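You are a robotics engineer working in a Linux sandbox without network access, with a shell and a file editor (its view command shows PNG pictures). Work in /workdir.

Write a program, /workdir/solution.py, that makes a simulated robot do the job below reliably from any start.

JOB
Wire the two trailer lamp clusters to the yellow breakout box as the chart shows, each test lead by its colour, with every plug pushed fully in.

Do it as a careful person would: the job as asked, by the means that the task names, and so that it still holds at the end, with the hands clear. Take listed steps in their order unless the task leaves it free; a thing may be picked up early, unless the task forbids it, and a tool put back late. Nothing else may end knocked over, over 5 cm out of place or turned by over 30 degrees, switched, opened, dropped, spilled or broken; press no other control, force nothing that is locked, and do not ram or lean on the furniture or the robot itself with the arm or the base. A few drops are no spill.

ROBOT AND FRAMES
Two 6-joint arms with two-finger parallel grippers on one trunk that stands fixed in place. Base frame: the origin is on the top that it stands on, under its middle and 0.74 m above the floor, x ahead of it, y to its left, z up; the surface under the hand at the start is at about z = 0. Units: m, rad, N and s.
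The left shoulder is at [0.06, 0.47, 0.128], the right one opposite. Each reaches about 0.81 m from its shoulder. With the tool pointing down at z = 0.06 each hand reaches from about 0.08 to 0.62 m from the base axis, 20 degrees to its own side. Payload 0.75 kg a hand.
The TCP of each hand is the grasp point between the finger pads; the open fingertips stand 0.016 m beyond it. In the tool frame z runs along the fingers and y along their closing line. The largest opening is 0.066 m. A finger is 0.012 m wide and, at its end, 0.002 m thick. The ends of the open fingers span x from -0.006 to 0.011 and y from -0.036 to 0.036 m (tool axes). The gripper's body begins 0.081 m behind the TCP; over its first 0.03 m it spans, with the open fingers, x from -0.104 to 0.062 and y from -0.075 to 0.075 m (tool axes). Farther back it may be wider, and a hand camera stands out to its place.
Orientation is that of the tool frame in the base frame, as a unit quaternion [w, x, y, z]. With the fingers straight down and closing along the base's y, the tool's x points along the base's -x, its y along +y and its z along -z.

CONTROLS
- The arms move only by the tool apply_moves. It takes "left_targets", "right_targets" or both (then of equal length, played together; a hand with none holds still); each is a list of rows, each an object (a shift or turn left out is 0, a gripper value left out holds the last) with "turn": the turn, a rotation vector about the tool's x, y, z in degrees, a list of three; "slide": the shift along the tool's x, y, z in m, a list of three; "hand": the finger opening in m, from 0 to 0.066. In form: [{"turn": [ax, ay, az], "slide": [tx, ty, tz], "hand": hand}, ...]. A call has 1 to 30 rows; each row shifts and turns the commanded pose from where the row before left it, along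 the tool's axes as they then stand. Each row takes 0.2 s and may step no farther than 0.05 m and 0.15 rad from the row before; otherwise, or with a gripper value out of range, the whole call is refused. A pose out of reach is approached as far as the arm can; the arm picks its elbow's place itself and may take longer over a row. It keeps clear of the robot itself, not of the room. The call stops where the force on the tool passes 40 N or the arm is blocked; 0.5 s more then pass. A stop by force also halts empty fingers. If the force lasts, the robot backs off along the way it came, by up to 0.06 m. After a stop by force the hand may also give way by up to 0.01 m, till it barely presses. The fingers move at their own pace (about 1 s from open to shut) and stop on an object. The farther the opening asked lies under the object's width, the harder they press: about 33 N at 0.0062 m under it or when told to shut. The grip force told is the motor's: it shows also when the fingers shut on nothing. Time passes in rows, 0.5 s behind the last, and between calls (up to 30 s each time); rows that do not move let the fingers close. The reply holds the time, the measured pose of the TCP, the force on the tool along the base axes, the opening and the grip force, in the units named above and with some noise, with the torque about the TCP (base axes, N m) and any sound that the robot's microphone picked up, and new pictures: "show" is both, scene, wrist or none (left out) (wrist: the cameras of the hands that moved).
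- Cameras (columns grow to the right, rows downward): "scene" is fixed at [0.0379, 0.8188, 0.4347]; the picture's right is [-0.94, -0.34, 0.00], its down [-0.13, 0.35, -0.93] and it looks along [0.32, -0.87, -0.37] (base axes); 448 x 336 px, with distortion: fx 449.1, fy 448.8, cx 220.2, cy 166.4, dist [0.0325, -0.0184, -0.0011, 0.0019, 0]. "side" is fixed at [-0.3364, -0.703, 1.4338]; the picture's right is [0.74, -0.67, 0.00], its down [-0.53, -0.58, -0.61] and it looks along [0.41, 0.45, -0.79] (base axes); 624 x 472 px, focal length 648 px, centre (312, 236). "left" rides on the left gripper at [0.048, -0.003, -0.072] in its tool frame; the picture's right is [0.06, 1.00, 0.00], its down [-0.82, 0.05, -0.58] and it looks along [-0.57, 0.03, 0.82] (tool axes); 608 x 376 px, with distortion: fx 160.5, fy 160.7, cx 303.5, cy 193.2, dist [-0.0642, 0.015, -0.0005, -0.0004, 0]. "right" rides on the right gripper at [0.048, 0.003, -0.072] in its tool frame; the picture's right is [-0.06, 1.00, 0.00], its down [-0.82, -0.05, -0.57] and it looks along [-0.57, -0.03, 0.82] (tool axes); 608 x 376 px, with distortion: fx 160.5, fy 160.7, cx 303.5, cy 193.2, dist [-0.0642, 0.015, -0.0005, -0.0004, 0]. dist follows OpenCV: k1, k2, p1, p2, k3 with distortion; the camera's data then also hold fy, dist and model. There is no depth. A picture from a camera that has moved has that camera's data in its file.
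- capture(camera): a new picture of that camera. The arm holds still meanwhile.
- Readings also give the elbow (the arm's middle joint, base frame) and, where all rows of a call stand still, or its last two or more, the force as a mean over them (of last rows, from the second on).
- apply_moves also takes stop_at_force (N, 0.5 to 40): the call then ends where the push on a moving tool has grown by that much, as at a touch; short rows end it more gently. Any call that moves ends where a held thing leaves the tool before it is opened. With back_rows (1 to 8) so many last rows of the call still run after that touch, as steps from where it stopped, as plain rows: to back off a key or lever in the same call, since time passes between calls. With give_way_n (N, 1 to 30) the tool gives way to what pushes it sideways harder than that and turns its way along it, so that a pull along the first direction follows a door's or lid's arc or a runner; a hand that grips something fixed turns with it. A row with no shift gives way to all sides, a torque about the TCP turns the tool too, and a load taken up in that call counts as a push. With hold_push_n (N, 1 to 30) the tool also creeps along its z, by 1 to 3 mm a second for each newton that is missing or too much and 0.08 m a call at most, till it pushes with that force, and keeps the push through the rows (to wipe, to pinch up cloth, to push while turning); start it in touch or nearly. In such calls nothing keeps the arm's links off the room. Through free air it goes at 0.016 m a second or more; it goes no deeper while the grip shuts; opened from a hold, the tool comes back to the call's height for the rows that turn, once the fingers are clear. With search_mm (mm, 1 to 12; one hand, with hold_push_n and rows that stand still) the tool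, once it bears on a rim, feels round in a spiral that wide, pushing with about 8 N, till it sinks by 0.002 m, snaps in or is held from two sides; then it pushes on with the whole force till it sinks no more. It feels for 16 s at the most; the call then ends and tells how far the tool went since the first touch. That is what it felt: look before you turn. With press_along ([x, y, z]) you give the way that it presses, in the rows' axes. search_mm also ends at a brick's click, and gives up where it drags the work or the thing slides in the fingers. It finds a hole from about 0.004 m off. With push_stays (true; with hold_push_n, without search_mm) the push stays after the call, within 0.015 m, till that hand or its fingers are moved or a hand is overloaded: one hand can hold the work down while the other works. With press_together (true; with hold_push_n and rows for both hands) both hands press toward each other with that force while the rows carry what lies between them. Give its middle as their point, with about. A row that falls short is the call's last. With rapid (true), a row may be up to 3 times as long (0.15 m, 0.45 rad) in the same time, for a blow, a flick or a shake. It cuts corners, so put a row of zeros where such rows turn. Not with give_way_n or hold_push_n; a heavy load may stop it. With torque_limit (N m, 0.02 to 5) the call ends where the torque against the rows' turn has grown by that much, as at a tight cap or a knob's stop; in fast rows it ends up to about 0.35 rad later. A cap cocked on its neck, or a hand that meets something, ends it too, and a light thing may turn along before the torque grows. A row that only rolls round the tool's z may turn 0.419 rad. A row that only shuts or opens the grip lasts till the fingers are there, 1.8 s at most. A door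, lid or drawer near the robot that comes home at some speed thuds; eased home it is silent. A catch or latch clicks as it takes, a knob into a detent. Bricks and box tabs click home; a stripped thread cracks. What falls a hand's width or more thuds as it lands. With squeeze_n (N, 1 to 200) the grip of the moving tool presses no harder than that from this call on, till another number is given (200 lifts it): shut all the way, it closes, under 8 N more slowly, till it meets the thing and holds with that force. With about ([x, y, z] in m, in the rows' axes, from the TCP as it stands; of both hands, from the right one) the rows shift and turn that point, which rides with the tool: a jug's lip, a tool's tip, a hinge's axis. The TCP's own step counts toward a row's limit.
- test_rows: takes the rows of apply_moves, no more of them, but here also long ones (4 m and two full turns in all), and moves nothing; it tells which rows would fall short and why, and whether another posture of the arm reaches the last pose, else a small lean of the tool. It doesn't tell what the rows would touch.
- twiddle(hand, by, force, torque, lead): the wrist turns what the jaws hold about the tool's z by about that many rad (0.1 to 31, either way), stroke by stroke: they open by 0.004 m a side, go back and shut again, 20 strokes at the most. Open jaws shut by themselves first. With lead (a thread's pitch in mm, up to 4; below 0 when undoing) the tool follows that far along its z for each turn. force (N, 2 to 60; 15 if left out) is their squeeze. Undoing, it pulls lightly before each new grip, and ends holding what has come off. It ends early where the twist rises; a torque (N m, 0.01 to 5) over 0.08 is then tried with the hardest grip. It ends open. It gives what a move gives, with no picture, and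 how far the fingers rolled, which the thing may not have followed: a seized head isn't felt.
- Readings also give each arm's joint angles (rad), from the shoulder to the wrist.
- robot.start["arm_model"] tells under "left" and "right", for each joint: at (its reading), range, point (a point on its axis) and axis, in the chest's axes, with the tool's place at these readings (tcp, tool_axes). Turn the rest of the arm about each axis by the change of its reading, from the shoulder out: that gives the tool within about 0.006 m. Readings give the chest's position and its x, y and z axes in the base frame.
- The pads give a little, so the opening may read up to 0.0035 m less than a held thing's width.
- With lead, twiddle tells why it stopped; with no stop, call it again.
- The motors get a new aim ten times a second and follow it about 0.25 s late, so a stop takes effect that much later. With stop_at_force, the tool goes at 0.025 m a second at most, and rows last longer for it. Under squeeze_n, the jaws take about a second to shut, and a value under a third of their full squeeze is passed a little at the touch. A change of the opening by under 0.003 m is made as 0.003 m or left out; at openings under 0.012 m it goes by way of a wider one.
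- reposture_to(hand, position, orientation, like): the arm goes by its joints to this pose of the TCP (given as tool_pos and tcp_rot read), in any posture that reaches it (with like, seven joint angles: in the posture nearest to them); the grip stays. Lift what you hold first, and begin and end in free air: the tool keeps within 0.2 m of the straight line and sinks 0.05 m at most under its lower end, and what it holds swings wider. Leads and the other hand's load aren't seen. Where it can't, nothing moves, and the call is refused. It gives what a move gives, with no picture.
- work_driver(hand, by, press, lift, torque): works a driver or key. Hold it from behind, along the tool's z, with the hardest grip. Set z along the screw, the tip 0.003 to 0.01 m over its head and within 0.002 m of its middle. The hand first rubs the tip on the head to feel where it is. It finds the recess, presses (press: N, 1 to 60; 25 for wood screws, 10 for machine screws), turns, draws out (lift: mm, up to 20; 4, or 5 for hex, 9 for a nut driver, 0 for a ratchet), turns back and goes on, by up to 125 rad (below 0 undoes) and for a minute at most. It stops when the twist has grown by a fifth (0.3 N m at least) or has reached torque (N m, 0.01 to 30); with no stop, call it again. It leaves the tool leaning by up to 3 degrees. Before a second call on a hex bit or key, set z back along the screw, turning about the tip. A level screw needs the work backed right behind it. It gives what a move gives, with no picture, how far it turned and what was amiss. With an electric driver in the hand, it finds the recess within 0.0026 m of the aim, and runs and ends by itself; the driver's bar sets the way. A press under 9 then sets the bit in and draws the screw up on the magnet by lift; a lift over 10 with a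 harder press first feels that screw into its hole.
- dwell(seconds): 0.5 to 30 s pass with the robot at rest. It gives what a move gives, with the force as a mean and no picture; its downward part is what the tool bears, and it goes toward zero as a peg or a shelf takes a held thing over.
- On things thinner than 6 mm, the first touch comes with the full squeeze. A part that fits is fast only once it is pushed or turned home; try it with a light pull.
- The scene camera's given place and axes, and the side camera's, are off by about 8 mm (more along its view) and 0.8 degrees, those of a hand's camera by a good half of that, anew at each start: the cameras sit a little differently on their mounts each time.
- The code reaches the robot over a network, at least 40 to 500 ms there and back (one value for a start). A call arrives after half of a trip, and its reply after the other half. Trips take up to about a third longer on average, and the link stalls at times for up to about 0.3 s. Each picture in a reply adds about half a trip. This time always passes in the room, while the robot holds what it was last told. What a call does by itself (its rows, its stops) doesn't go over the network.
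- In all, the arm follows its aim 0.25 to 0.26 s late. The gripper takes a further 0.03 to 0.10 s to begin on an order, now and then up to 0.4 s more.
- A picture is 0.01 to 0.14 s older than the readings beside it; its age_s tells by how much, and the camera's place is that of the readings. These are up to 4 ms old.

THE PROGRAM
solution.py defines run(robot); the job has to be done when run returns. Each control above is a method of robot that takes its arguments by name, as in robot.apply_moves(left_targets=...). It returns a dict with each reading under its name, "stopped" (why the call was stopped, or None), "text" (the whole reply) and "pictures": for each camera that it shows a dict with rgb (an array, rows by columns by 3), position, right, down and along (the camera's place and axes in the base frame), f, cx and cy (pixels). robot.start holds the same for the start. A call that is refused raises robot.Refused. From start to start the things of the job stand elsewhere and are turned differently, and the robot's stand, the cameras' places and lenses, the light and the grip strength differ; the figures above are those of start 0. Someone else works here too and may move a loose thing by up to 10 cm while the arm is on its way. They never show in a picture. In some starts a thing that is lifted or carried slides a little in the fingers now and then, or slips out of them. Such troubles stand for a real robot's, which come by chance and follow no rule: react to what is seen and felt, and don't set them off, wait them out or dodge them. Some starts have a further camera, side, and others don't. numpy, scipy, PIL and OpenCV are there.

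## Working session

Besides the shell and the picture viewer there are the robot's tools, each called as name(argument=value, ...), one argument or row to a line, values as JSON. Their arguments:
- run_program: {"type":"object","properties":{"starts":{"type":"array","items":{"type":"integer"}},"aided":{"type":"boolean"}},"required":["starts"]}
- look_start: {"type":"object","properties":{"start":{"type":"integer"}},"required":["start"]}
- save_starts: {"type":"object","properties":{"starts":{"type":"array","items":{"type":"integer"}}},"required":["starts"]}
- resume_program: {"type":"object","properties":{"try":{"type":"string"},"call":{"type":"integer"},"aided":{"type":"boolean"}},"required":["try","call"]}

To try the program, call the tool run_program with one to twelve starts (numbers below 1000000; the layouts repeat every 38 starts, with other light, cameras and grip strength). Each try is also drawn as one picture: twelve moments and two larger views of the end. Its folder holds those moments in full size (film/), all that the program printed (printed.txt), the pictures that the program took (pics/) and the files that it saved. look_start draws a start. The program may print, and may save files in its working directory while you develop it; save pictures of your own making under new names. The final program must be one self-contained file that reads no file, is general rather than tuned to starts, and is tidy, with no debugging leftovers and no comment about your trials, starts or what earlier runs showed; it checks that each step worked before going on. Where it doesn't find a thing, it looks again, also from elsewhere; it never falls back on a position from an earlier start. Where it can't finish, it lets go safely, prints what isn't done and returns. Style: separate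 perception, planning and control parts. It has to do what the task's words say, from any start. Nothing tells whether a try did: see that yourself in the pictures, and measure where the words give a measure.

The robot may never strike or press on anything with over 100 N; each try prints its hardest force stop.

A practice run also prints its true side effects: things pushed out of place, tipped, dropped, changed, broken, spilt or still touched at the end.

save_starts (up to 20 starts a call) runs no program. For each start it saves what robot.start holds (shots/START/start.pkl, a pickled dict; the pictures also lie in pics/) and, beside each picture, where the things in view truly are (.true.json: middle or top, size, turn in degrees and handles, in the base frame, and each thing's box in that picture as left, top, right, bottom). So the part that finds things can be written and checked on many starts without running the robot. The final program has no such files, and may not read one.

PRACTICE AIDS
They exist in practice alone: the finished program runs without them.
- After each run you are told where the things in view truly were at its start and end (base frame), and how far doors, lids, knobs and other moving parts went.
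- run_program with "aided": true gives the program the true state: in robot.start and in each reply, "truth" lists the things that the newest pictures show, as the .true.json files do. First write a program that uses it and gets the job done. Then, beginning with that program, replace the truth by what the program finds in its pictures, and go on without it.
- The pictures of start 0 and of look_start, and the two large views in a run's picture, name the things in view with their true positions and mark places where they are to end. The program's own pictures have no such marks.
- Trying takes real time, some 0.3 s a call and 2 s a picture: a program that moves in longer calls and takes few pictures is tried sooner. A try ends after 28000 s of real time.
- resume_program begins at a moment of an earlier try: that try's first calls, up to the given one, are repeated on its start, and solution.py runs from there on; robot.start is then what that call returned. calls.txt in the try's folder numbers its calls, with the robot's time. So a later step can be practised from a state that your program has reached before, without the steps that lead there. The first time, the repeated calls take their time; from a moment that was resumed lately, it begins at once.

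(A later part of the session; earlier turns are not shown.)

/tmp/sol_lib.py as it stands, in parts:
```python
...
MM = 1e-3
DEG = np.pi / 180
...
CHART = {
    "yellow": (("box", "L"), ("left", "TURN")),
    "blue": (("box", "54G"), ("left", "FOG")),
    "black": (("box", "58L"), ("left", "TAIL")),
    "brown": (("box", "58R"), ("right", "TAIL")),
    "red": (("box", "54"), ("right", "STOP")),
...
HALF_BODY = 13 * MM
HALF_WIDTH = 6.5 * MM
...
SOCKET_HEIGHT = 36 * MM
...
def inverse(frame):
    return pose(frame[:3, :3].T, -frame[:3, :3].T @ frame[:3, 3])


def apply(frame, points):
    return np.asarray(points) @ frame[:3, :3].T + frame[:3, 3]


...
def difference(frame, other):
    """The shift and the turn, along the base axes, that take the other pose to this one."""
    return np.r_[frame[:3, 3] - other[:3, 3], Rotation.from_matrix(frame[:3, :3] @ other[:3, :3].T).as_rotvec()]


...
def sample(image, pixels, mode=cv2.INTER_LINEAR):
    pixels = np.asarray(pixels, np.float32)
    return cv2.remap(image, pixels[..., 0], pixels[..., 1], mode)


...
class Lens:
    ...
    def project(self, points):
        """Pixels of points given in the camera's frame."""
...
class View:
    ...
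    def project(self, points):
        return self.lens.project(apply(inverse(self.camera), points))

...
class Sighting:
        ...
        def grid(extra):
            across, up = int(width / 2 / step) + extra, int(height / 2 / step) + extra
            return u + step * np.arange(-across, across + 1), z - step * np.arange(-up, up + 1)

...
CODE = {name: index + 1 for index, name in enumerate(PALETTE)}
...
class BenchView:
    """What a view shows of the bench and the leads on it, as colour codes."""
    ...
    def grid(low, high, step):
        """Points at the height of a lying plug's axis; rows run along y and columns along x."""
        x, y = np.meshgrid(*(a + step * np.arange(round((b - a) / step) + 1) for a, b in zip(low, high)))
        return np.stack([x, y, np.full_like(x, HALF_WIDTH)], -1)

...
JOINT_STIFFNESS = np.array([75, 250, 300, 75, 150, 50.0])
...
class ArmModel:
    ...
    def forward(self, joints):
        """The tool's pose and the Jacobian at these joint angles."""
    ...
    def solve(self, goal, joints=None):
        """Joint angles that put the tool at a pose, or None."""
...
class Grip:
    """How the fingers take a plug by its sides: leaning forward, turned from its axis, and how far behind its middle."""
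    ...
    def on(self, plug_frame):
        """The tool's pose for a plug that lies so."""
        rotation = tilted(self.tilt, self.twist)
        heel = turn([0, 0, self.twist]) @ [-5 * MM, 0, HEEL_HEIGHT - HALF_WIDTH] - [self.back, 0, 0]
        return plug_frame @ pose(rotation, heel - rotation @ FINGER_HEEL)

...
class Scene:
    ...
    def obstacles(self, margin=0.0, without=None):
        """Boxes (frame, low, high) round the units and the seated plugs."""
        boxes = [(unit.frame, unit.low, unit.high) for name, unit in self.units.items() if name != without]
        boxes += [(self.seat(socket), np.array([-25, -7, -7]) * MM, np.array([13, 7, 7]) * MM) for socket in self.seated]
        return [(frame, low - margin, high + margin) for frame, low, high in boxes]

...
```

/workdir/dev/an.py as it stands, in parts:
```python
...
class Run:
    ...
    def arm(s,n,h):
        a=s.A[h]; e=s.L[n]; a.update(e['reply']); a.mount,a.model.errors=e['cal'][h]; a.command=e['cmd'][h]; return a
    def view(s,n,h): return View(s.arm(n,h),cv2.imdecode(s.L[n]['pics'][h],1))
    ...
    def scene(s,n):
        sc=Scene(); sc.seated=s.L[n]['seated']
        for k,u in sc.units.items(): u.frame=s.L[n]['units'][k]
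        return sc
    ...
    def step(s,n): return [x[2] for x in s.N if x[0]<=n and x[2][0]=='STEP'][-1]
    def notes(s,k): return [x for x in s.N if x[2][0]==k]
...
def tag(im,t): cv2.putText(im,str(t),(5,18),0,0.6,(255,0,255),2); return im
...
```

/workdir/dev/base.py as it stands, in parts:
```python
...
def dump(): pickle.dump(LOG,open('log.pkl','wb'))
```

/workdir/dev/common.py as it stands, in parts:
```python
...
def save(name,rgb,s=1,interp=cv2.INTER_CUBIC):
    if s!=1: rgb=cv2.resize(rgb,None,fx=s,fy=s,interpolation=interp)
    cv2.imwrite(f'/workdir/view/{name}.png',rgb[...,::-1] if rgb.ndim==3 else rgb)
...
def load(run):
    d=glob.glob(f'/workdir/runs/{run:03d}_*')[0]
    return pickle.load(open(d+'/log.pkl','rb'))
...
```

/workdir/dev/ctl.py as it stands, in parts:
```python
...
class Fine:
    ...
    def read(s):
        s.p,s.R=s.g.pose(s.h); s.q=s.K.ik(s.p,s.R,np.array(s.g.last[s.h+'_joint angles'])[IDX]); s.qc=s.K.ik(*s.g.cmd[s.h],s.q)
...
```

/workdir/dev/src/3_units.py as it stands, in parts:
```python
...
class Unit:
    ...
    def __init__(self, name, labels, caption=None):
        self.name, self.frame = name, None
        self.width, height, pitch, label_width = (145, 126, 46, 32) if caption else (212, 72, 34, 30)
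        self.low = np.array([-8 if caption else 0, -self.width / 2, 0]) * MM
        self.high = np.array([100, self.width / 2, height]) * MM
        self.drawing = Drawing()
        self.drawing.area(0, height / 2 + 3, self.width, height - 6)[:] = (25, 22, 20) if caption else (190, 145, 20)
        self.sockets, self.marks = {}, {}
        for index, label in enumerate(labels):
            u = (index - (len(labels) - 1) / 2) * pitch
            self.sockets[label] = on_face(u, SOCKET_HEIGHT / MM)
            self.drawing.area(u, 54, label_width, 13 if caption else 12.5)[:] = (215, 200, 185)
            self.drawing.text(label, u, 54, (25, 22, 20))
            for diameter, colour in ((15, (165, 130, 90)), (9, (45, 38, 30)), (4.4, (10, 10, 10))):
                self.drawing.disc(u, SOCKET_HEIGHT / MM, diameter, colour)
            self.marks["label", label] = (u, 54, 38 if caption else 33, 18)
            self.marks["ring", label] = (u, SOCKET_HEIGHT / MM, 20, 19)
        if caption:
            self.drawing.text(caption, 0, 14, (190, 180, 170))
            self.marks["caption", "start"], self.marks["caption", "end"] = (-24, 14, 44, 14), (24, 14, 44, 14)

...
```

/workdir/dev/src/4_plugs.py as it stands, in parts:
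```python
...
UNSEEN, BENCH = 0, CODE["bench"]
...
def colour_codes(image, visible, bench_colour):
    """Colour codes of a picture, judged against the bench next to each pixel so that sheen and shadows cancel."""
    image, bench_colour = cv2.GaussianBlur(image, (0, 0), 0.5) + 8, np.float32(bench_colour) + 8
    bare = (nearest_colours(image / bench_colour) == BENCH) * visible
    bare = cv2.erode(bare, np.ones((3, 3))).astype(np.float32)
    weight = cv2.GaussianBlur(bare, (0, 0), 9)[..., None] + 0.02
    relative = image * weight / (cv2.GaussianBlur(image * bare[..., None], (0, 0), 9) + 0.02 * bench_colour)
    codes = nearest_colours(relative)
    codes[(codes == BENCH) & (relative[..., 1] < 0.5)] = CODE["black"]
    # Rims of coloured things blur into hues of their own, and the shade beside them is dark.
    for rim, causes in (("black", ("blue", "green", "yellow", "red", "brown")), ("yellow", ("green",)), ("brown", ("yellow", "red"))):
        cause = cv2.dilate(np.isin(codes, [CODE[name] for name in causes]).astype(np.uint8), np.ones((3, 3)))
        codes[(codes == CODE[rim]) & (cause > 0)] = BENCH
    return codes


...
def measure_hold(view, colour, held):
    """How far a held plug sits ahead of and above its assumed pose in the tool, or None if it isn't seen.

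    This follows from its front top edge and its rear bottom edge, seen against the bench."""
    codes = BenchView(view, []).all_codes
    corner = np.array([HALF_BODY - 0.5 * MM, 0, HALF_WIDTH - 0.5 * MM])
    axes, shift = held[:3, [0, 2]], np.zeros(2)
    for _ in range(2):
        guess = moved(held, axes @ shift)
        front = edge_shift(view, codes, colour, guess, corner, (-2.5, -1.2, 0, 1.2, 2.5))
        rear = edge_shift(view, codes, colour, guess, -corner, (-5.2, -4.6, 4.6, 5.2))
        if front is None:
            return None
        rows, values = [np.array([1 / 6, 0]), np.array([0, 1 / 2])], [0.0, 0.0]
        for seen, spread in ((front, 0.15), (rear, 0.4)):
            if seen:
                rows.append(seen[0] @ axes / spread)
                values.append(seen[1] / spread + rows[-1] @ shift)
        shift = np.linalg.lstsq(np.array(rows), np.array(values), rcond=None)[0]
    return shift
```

```bash
cd /workdir/dev; cat > c2.py <<'E'
from b2 import *
o=[]
PAL=np.array([(0,0,0),(200,180,150),(40,40,40),(0,60,255),(0,200,0),(255,255,0),(150,80,30),(255,0,0)],np.uint8)
for name,n,h in eval(sys.argv[1]):
    R=Run(name); v=R.view(n,h); st=R.step(n); b=BenchView(v,R.scene(n).obstacles(3*MM))
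    p=v.project(np.array([*st[4],0.0065])); x,y=p.astype(int)
    for im in (v.rgb,PAL[b.codes]):
        im=cv2.resize(np.pad(im,((70,70),(70,70),(0,0)))[y+10:y+130,x:x+140],None,fx=2.7,fy=2.7,interpolation=cv2.INTER_NEAREST)[::-1,::-1].copy(); o.append(tag(im,f'{n}{h[0]}'))
save('a',grid(o,4))
E
python c2.py "[('029_start20',719,'right'),('029_start20',747,'right'),('029_start20',751,'left'),('029_start20',782,'left'),('029_start9',258,'left'),('029_start20',492,'right')]"
```

```text
(no output)
```

View /workdir/view/a.png

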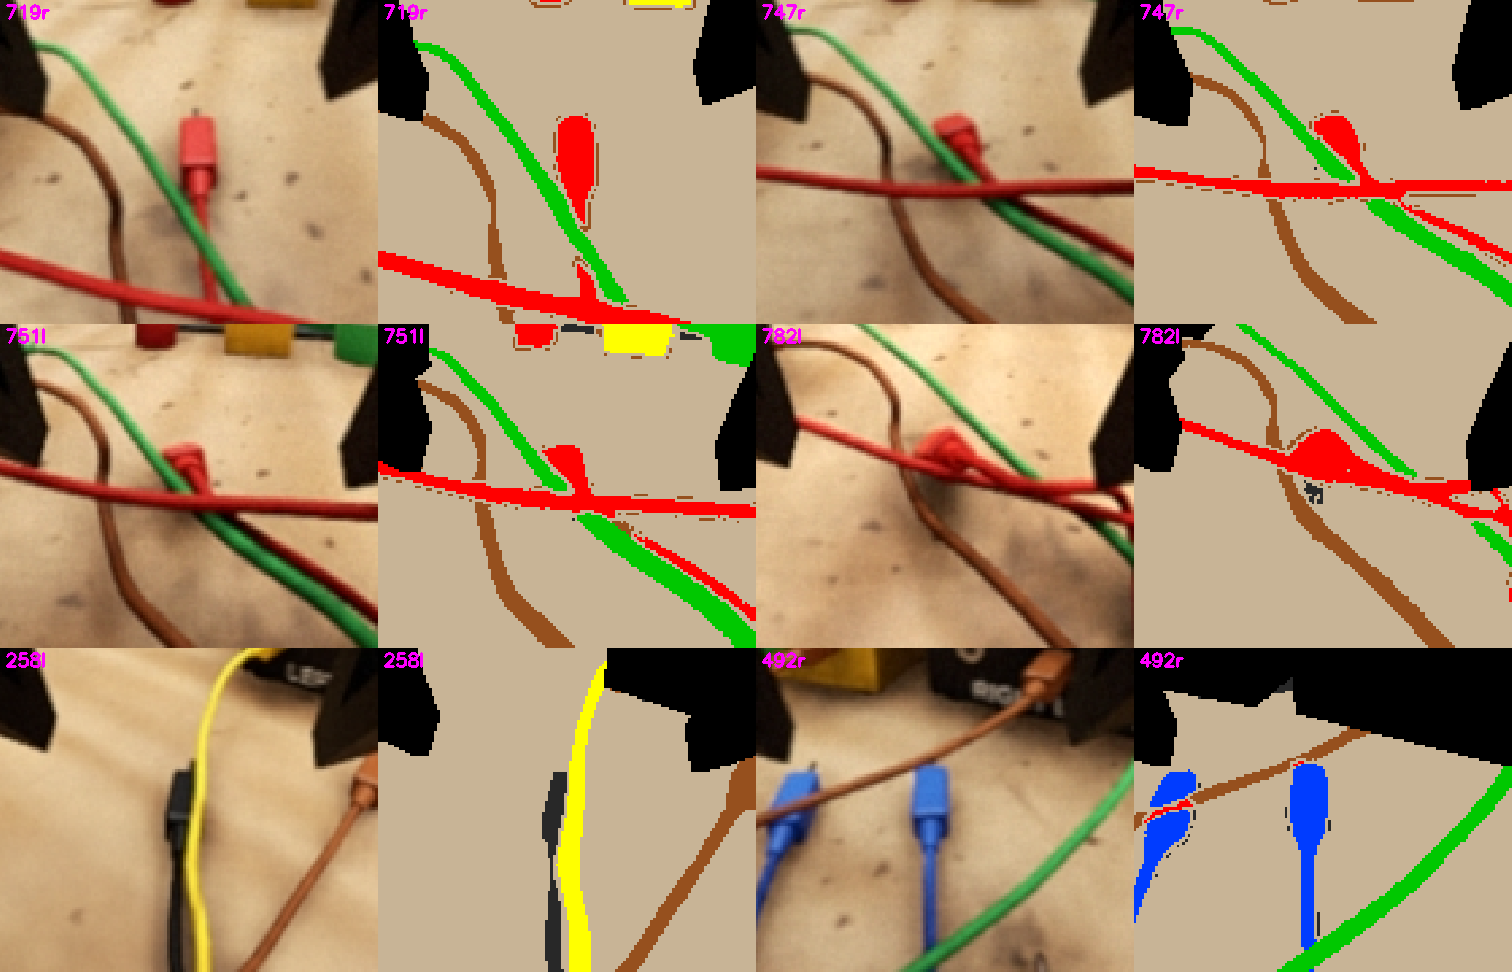

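```bash
cd /workdir/dev; cat > c3.py <<'E'
from b2 import *
np.set_printoptions(precision=1)
rows=[]
for name in ('029_start2','029_start9','029_start20'):
    R=Run(name)
    spans=[(x[0],'d') for x in R.notes('down')]+[(x[0],'a') for x in R.notes('aim')]
    for n,k in spans:
        h=R.step(n)[2]; n0=[x[0] for x in R.notes('hover' if k=='d' else 'near') if x[0]<n][-1]
        seq=[]
        for i in range(n0,n+1):
            a=R.arm(i,h); qc=a.model.solve(a.command,a.joints); q=a.model.solve(a.reading,a.joints)
            if qc is None or q is None: break
            J=a.model.forward(a.joints)[1]; r=R.L[i]['reply']
            seq.append((q,qc,J.T@np.r_[r[h+'_force'],r[h+'_torque']]))
        rows.append((name,h,k,n,seq))
pickle.dump(rows,open('/tmp/fr.pkl','wb'))
W=300;H=220; ims=[]
for nm in ('029_start2','029_start9','029_start20'):
  for j in range(6):
    im=np.full((H,W,3),255,np.uint8); cv2.line(im,(W//2,0),(W//2,H),(200,200,200)); 
    for y in range(-40,41,10): cv2.line(im,(0,H//2-y*3),(W,H//2-y*3),(220,220,220) if y else (100,100,100))
    for name,h,k,n,seq in rows:
        if name!=nm: continue
        for (q0,c0,_),(q1,c1,t) in zip(seq,seq[1:]):
            dq=(q1-q0)[j]*1e3; l=(c1-q1)[j]*1e3
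            cv2.circle(im,(int(W/2+np.sign(dq)*np.sqrt(abs(dq))*20),int(H/2-l*3)),1,(255,0,0) if h=='left' else (0,0,255),-1)
    ims.append(tag(im,j))
save('a',grid(ims,6))
E
python c3.py
```

```text
(no output)
```

View /workdir/view/a.png

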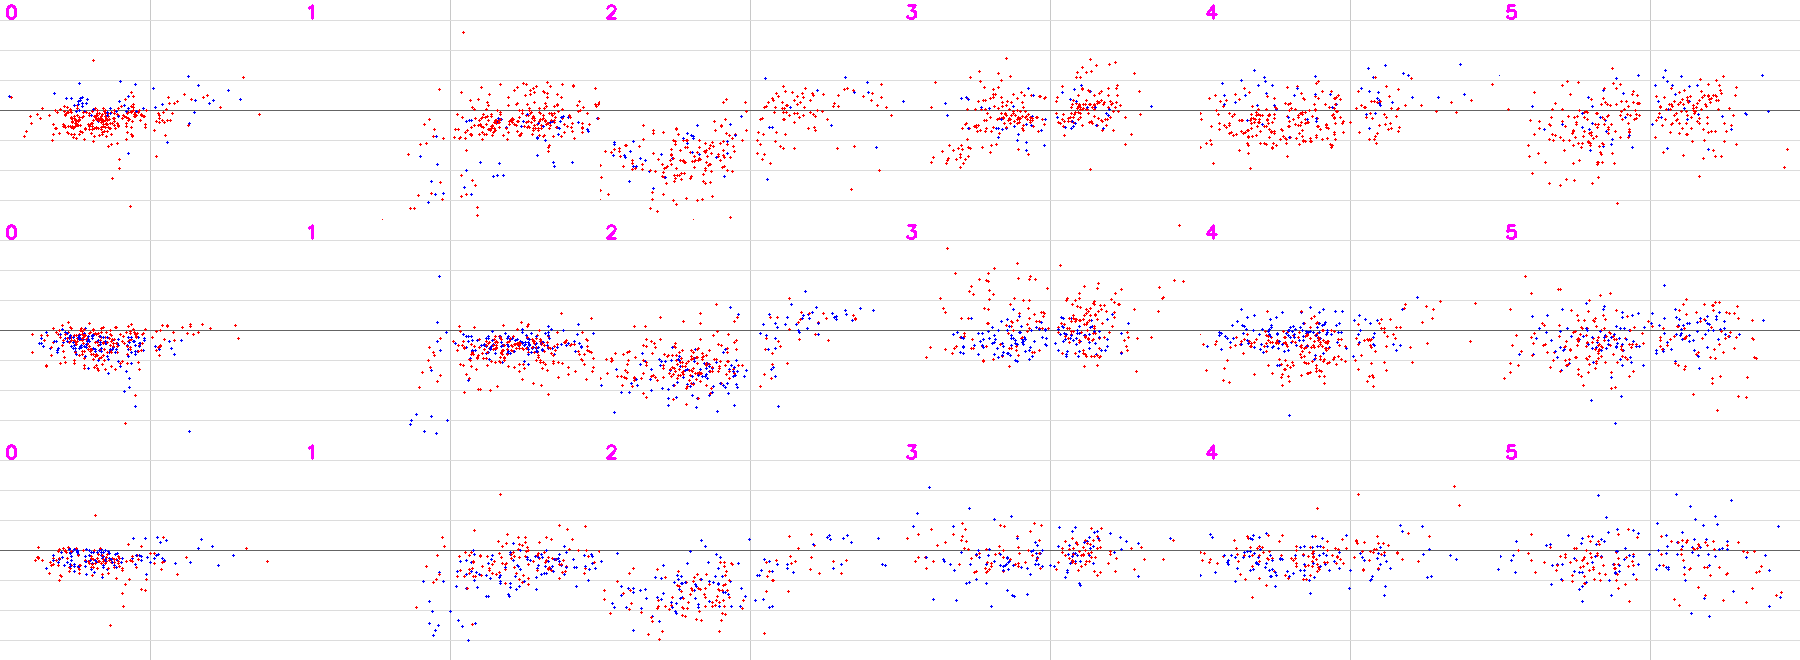

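```bash
cd /workdir/dev; cat > c4.py <<'E'
from b2 import *
rows=pickle.load(open('/tmp/fr.pkl','rb'))
W=300;H=220; ims=[]; sc=[40,15,15,60,50,150]
for mode in (0,1):
 for nm in ('029_start2','029_start20'):
  for j in range(6):
    im=np.full((H,W,3),255,np.uint8); cv2.line(im,(W//2,0),(W//2,H),(200,200,200)); cv2.line(im,(0,H//2),(W,H//2),(100,100,100)); cv2.line(im,(0,H//2-sc[j]),(W,H//2-sc[j]),(200,200,200))
    for name,h,k,n,seq in rows:
        if name!=nm: continue
        for (q0,c0,_),(q1,c1,t) in zip(seq,seq[1:]):
            dq=(q1-q0)[j]*1e3; l=(c1-q1)[j]*1e3
            x=W/2+np.sign(dq)*np.sqrt(abs(dq))*15 if mode==0 else W/2+l*4
            cv2.circle(im,(int(x),int(H/2+t[j]*sc[j])),1,(255,0,0) if h=='left' else (0,0,255),-1)
    ims.append(tag(im,j))
save('a',grid(ims,6))
np.set_printoptions(precision=1,linewidth=200)
for name,h,k,n,seq in [r for r in rows if r[0]=='029_start20' and r[2]=='a'][2:4]:
    print(h,k,n)
    for (q0,c0,_),(q1,c1,t) in zip(seq,seq[1:]): print((q1-q0)*1e3,(c1-q1)*1e3,-t/JOINT_STIFFNESS*1e3)
E
python c4.py
```

```text
right a 93
[ -6.9   9.3 -33.8  14.7  -5.1 -21.4] [ -0.8 -11.1 -12.7   2.8  -5.   -4.7] [ 12.   -6.8 -16.5  -7.3 -24.4   0.6]
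[-14.3   6.4 -18.9   4.    1.9 -19.2] [  0.   -8.5 -14.4   4.2  -3.   -4.7] [ 19.8  -4.6 -15.3  -4.1 -23.    0.7]
[ -4.2  11.9 -18.6   3.    2.1  -7.5] [ -0.4 -12.1  -5.    2.4  -6.4  -2.2] [ 15.   -4.4 -14.4  -4.6 -21.2   0.8]
[-5.  -1.7  3.5  0.9 -5.2 -1.6] [ -0.3 -10.4  -4.7   1.4  -6.8  -3.2] [ 8.8  4.3 -0.6  4.3 -5.7  0.2]
[ 0.2  1.5 -2.8 -0.4  3.1 -0.7] [ -1.4 -10.1  -1.5   1.4 -12.2  -2.2] [ 15.3  -3.9 -10.4  -1.7 -16.2   0.3]
[ 0.5  0.1  1.9 -2.6 -4.2  3.1] [ -3.5  -7.3  -4.8   3.8 -10.2  -5.9] [ 11.6   3.   -4.8   1.2 -11.9   0.4]
[-2.   4.1 -2.2  1.8 -0.  -2.3] [ -4.1  -9.6  -2.6   2.1 -12.9  -5.1] [  2.2   3.3  -6.6  -1.5 -14.9   0.3]
right a 112
[ -5.3   8.6 -44.1   1.3   1.2 -26.7] [ -5.2 -14.9  -1.2  -2.3  -9.7   1.6] [ 26.1  -4.5 -15.5  -2.7 -22.6   1.4]
[-19.5   3.7  -5.8   4.7  -3.9 -16.7] [ -1.  -15.6   3.3  -4.5 -14.6   4.7] [ 11.4  -2.9 -12.4  -4.2 -20.6   0.9]
[-0.5  8.9 -8.8  1.  -3.1 -4.2] [ -1.9 -15.3  -0.5  -4.4  -9.1   5.7] [ 22.6  -6.2 -15.9  -3.6 -24.    0.9]
[-5.3  0.7 -4.3  1.6  1.2 -5.1] [ -2.2 -12.8  -4.2  -3.7  -8.7   2.7] [ 16.9  -5.  -15.3  -4.8 -23.2   1.3]
```

View /workdir/view/a.png

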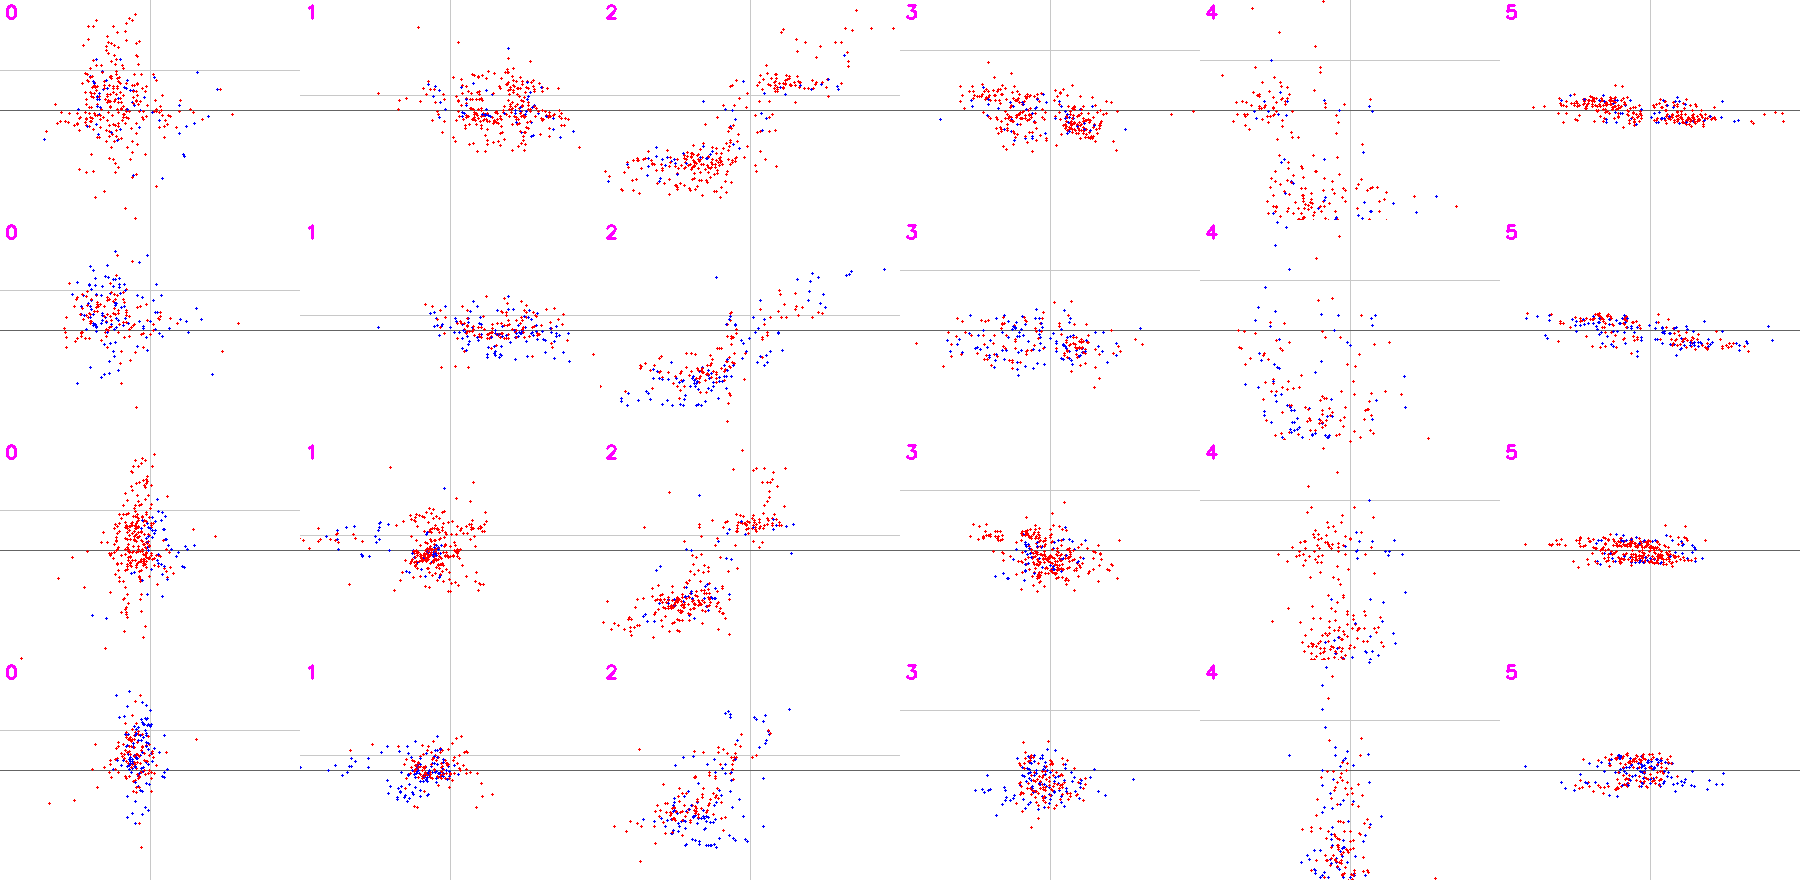

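```bash
cd /workdir/dev; cat > c5.py <<'E'
from b2 import *
np.set_printoptions(precision=0,linewidth=200,suppress=True)
A=[]
for name in ('029_start2','029_start9','029_start20'):
    R=Run(name)
    for n,t,w in R.notes('grip'):
        h=R.step(n)[2]; end=[x for x in R.N if x[0]>n and x[2][0] in('near','MISHAP')][0]
        caught=end[2][0]=='MISHAP' and 'caught' in end[2][1]
        for i in range(n+1,end[0]+1):
            a=R.arm(i,h)
            if a.opening>0.015 or a.opening<0.005: break
            qc=a.model.solve(a.command,a.joints); q=a.model.solve(a.reading,a.joints)
            if qc is None or q is None: continue
            lag=difference(a.command,a.reading); rad=(a.reading[:3,3]-a.model.shoulder)[:2]; rad/=np.linalg.norm(rad)
            row=np.r_[(qc-q)*1e3,lag[:2]@rad/MM,(rad[0]*lag[1]-rad[1]*lag[0])/MM,lag[2]/MM,np.linalg.norm(lag[3:])/DEG*10]
            if a.held_back: print(name[-2:],i,h[0],caught,row); break
            A.append(row)
A=np.array(A)
for p in (0.2,2,50,98,99.8): print(p,np.percentile(A,p,axis=0))
print(len(A))
E
python c5.py
```

```text
t2 622 l True [ 41. -17. -17.  23.  -4. -26.   5. -18.   8.  34.]
t2 793 r True [ 10. -50.  -9.   2.  17.  -7.   1.   6.  32.  25.]
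t2 819 r False [ -3. -70.  61.  -8.  64.  91. -29.  -4.   9.  61.]
t2 868 l False [-60. -12.  -1. -30.   7.  -4.  -2.  23.   3.  29.]
t2 1365 l True [-40. -20.  15. -13.  25.  20. -10.  15.   2.  33.]
t9 702 r True [ 28. -11. -21.  19.   4.   6.   3.  19.  12.  24.]
t9 758 l False [ -4. -48.  43.  44.  35.  -9. -18.  -5.   9.  30.]
20 504 r True [ 54. -46.  -0.   1.   9.  17.  -0.  22.  19.  31.]
20 531 r True [ 28. -13. -21.  18.  -0.  11.   4.  18.  12.  25.]
20 555 r True [ 26.  -3. -36.  18.  12.  10.   5.  18.  12.  21.]
0.2 [-33. -52. -51. -16. -21. -32.  -6.  -7.  -7.   2.]
2 [-13. -45. -35. -13. -14. -20.  -3.  -4.   1.   5.]
50 [ -2. -21.  -5.   2.   1.  -3.   2.  -0.   9.  14.]
98 [ 8.  7. 14. 17. 16.  9.  8.  4. 25. 27.]
99.8 [18. 22. 23. 27. 24. 14.  9. 14. 27. 29.]
796
```

```bash
cd /workdir/dev; cat > c6.py <<'E'
from b2 import *
import sol
np.set_printoptions(precision=2)
held0=lambda st:inverse(Grip(st[6][0]*DEG,0,0).on(np.eye(4)))
for name in ('029_start2','029_start9','029_start20'):
    R=Run(name); seen={}
    for n,t,w in R.notes('hold'):
        st=R.step(n)
        if seen.get(st[1],0)>=(3 if st[1]=='black' else 1): continue
        seen[st[1]]=seen.get(st[1],0)+1
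        v=R.view(n,st[2]); b=BenchView(v,[])
        P=np.stack(np.meshgrid(np.linspace(-4,4,9),np.linspace(-4,4,9)),-1); pts=np.stack([np.full((9,9),-13),P[...,0],P[...,1]],-1)*MM
        px=v.lens.project(apply(inverse(v.arm.mount)@held0(st),pts)); c=(sample(v.image,px)+8)/(b.bench_colour+8)
        print(name[-2:],n,st[1],'bench',b.bench_colour,'maxch pct',np.percentile(c.max(-1),[5,50,95]),'own',np.mean(sample(b.all_codes,px,cv2.INTER_NEAREST)==CODE[st[1]]).round(2))
E
python c6.py
```

```text
t2 29 black bench [231.73 201.07 153.  ] maxch pct [0.06 0.08 0.22] own 0.93
t2 49 black bench [194.94 168.74 127.81] maxch pct [0.06 0.08 0.24] own 1.0
t2 87 black bench [220.66 191.42 146.26] maxch pct [0.06 0.09 0.34] own 1.0
t2 132 yellow bench [226.54 196.59 151.09] maxch pct [0.5  0.67 0.87] own 1.0
t2 445 green bench [207.12 170.   124.74] maxch pct [0.32 0.46 0.69] own 1.0
t2 532 brown bench [223.63 194.7  149.06] maxch pct [0.23 0.34 0.5 ] own 0.83
t2 903 blue bench [220.   191.77 148.68] maxch pct [0.54 0.72 0.98] own 1.0
t2 1283 red bench [200.19 162.62 120.22] maxch pct [0.46 0.6  0.77] own 1.0
t9 25 yellow bench [239.46 203.4  153.29] maxch pct [0.55 0.73 0.9 ] own 1.0
t9 229 black bench [218.75 186.19 140.72] maxch pct [0.06 0.08 0.28] own 0.99
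t9 230 black bench [236.66 201.04 151.06] maxch pct [0.06 0.1  0.31] own 1.0
t9 283 green bench [215.94 187.86 144.37] maxch pct [0.25 0.48 0.73] own 1.0
t9 562 black bench [215.75 183.13 137.51] maxch pct [0.06 0.13 0.32] own 0.98
t9 728 blue bench [199.29 171.54 131.09] maxch pct [0.49 0.72 1.01] own 1.0
t9 876 red bench [226.92 196.4  150.67] maxch pct [0.36 0.63 0.78] own 1.0
t9 1162 brown bench [225.69 192.   145.02] maxch pct [0.23 0.32 0.45] own 0.77
20 29 green bench [191.52 163.71 123.66] maxch pct [0.24 0.43 0.65] own 1.0
20 149 brown bench [200.62 166.36 122.32] maxch pct [0.2  0.3  0.46] own 0.78
20 253 black bench [197.22 164.43 121.58] maxch pct [0.06 0.1  0.35] own 0.93
20 254 black bench [192.57 160.44 117.66] maxch pct [0.07 0.1  0.34] own 0.9
20 280 black bench [216.   180.56 133.62] maxch pct [0.06 0.09 0.22] own 0.93
20 364 yellow bench [207.01 172.08 125.93] maxch pct [0.47 0.54 0.64] own 1.0
20 586 blue bench [198.06 167.81 126.76] maxch pct [0.45 0.64 0.81] own 1.0
20 698 red bench [192.49 164.13 124.27] maxch pct [0.42 0.52 0.7 ] own 1.0
```

```bash
cd /workdir/dev; cp -r src old029; python - <<'E'
import re
def sub(f,a,b,n=1):
    s=open(f).read(); assert s.count(a)>=1,(f,a); open(f,'w').write(s.replace(a,b) if n==0 else s.replace(a,b,n))
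f='src/4_plugs.py'
sub(f,'''    codes[(codes == BENCH) & (relative[..., 1] < 0.5)] = CODE["black"]''','''    codes[(codes == BENCH) & (relative[..., 1] < 0.5) | (relative.max(-1) < 0.15)] = CODE["black"]''')
sub(f,'corner = np.array([HALF_BODY - 0.5 * MM, 0, HALF_WIDTH - 0.5 * MM])','corner = np.array([HALF_BODY, 0, HALF_WIDTH]) - [0.25 * MM, 0, 0.25 * MM]')
f='src/3_units.py'
sub(f,'(u, SOCKET_HEIGHT / MM, 20, 19)','(u, SOCKET_HEIGHT / MM, 17, 17)')
E
cat > c7.py <<'E'
from b2 import *
import sol
rows=[];PAL=np.array([(0,0,0),(200,180,150),(40,40,40),(0,60,255),(0,200,0),(255,255,0),(150,80,30),(255,0,0)],np.uint8); o=[]
for name in ('029_start2','029_start9','029_start20'):
    R=Run(name); last=None
    for n,t,w in R.notes('hold'):
        st=R.step(n); h=st[2]; first=st is not last; last=st
        v=R.view(n,h); held=inverse(Grip(st[6][0]*DEG,0,0).on(np.eye(4)))
        s=measure_hold(v,st[1],held)
        if st[1] in('brown',) and first and len(o)<12:
            b=BenchView(v,[])
            for im in (v.rgb,PAL[b.all_codes]): o.append(tag(cv2.resize(im[::-1,::-1][160:250,275:335],None,fx=4,fy=4,interpolation=cv2.INTER_NEAREST),n))
        if w[2] is None or s is None: print(name[-2:],n,st[1],w[2],None if s is None else s/MM); continue
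        if first: rows.append((st[1],np.r_[s/MM,s/MM-w[2]]))
for c in CHART:
    X=np.array([r for k,r in rows if k==c]); print(c,len(X),'median',np.median(X,0),'sd',X.std(0))
save('a',grid(o,6))
E
python c7.py
```

```text
t2 867 yellow None None
t2 1127 blue None None
t2 1128 blue None None
t9 64 yellow None None
t9 229 black None [ 0.2 -1.9]
20 364 yellow None None
20 365 yellow None None
yellow 12 median [-3.9 -1.   1.6 -1.2] sd [2.6 2.1 0.6 0.3]
blue 12 median [-4.5 -2.1  1.6 -1.2] sd [4.5 2.6 0.8 0.4]
black 6 median [ 0.7 -1.1 -0.1 -0. ] sd [1.9 0.2 4.8 2.4]
brown 6 median [-0.6 -1.7  1.8 -1.1] sd [4.1 1.2 0.9 0.4]
red 11 median [-0.2 -3.   1.8 -1.3] sd [11.3  6.1  0.7  0.4]
green 9 median [-1.1 -2.7  1.6 -1.2] sd [1.7 1.6 0.2 0.1]
```

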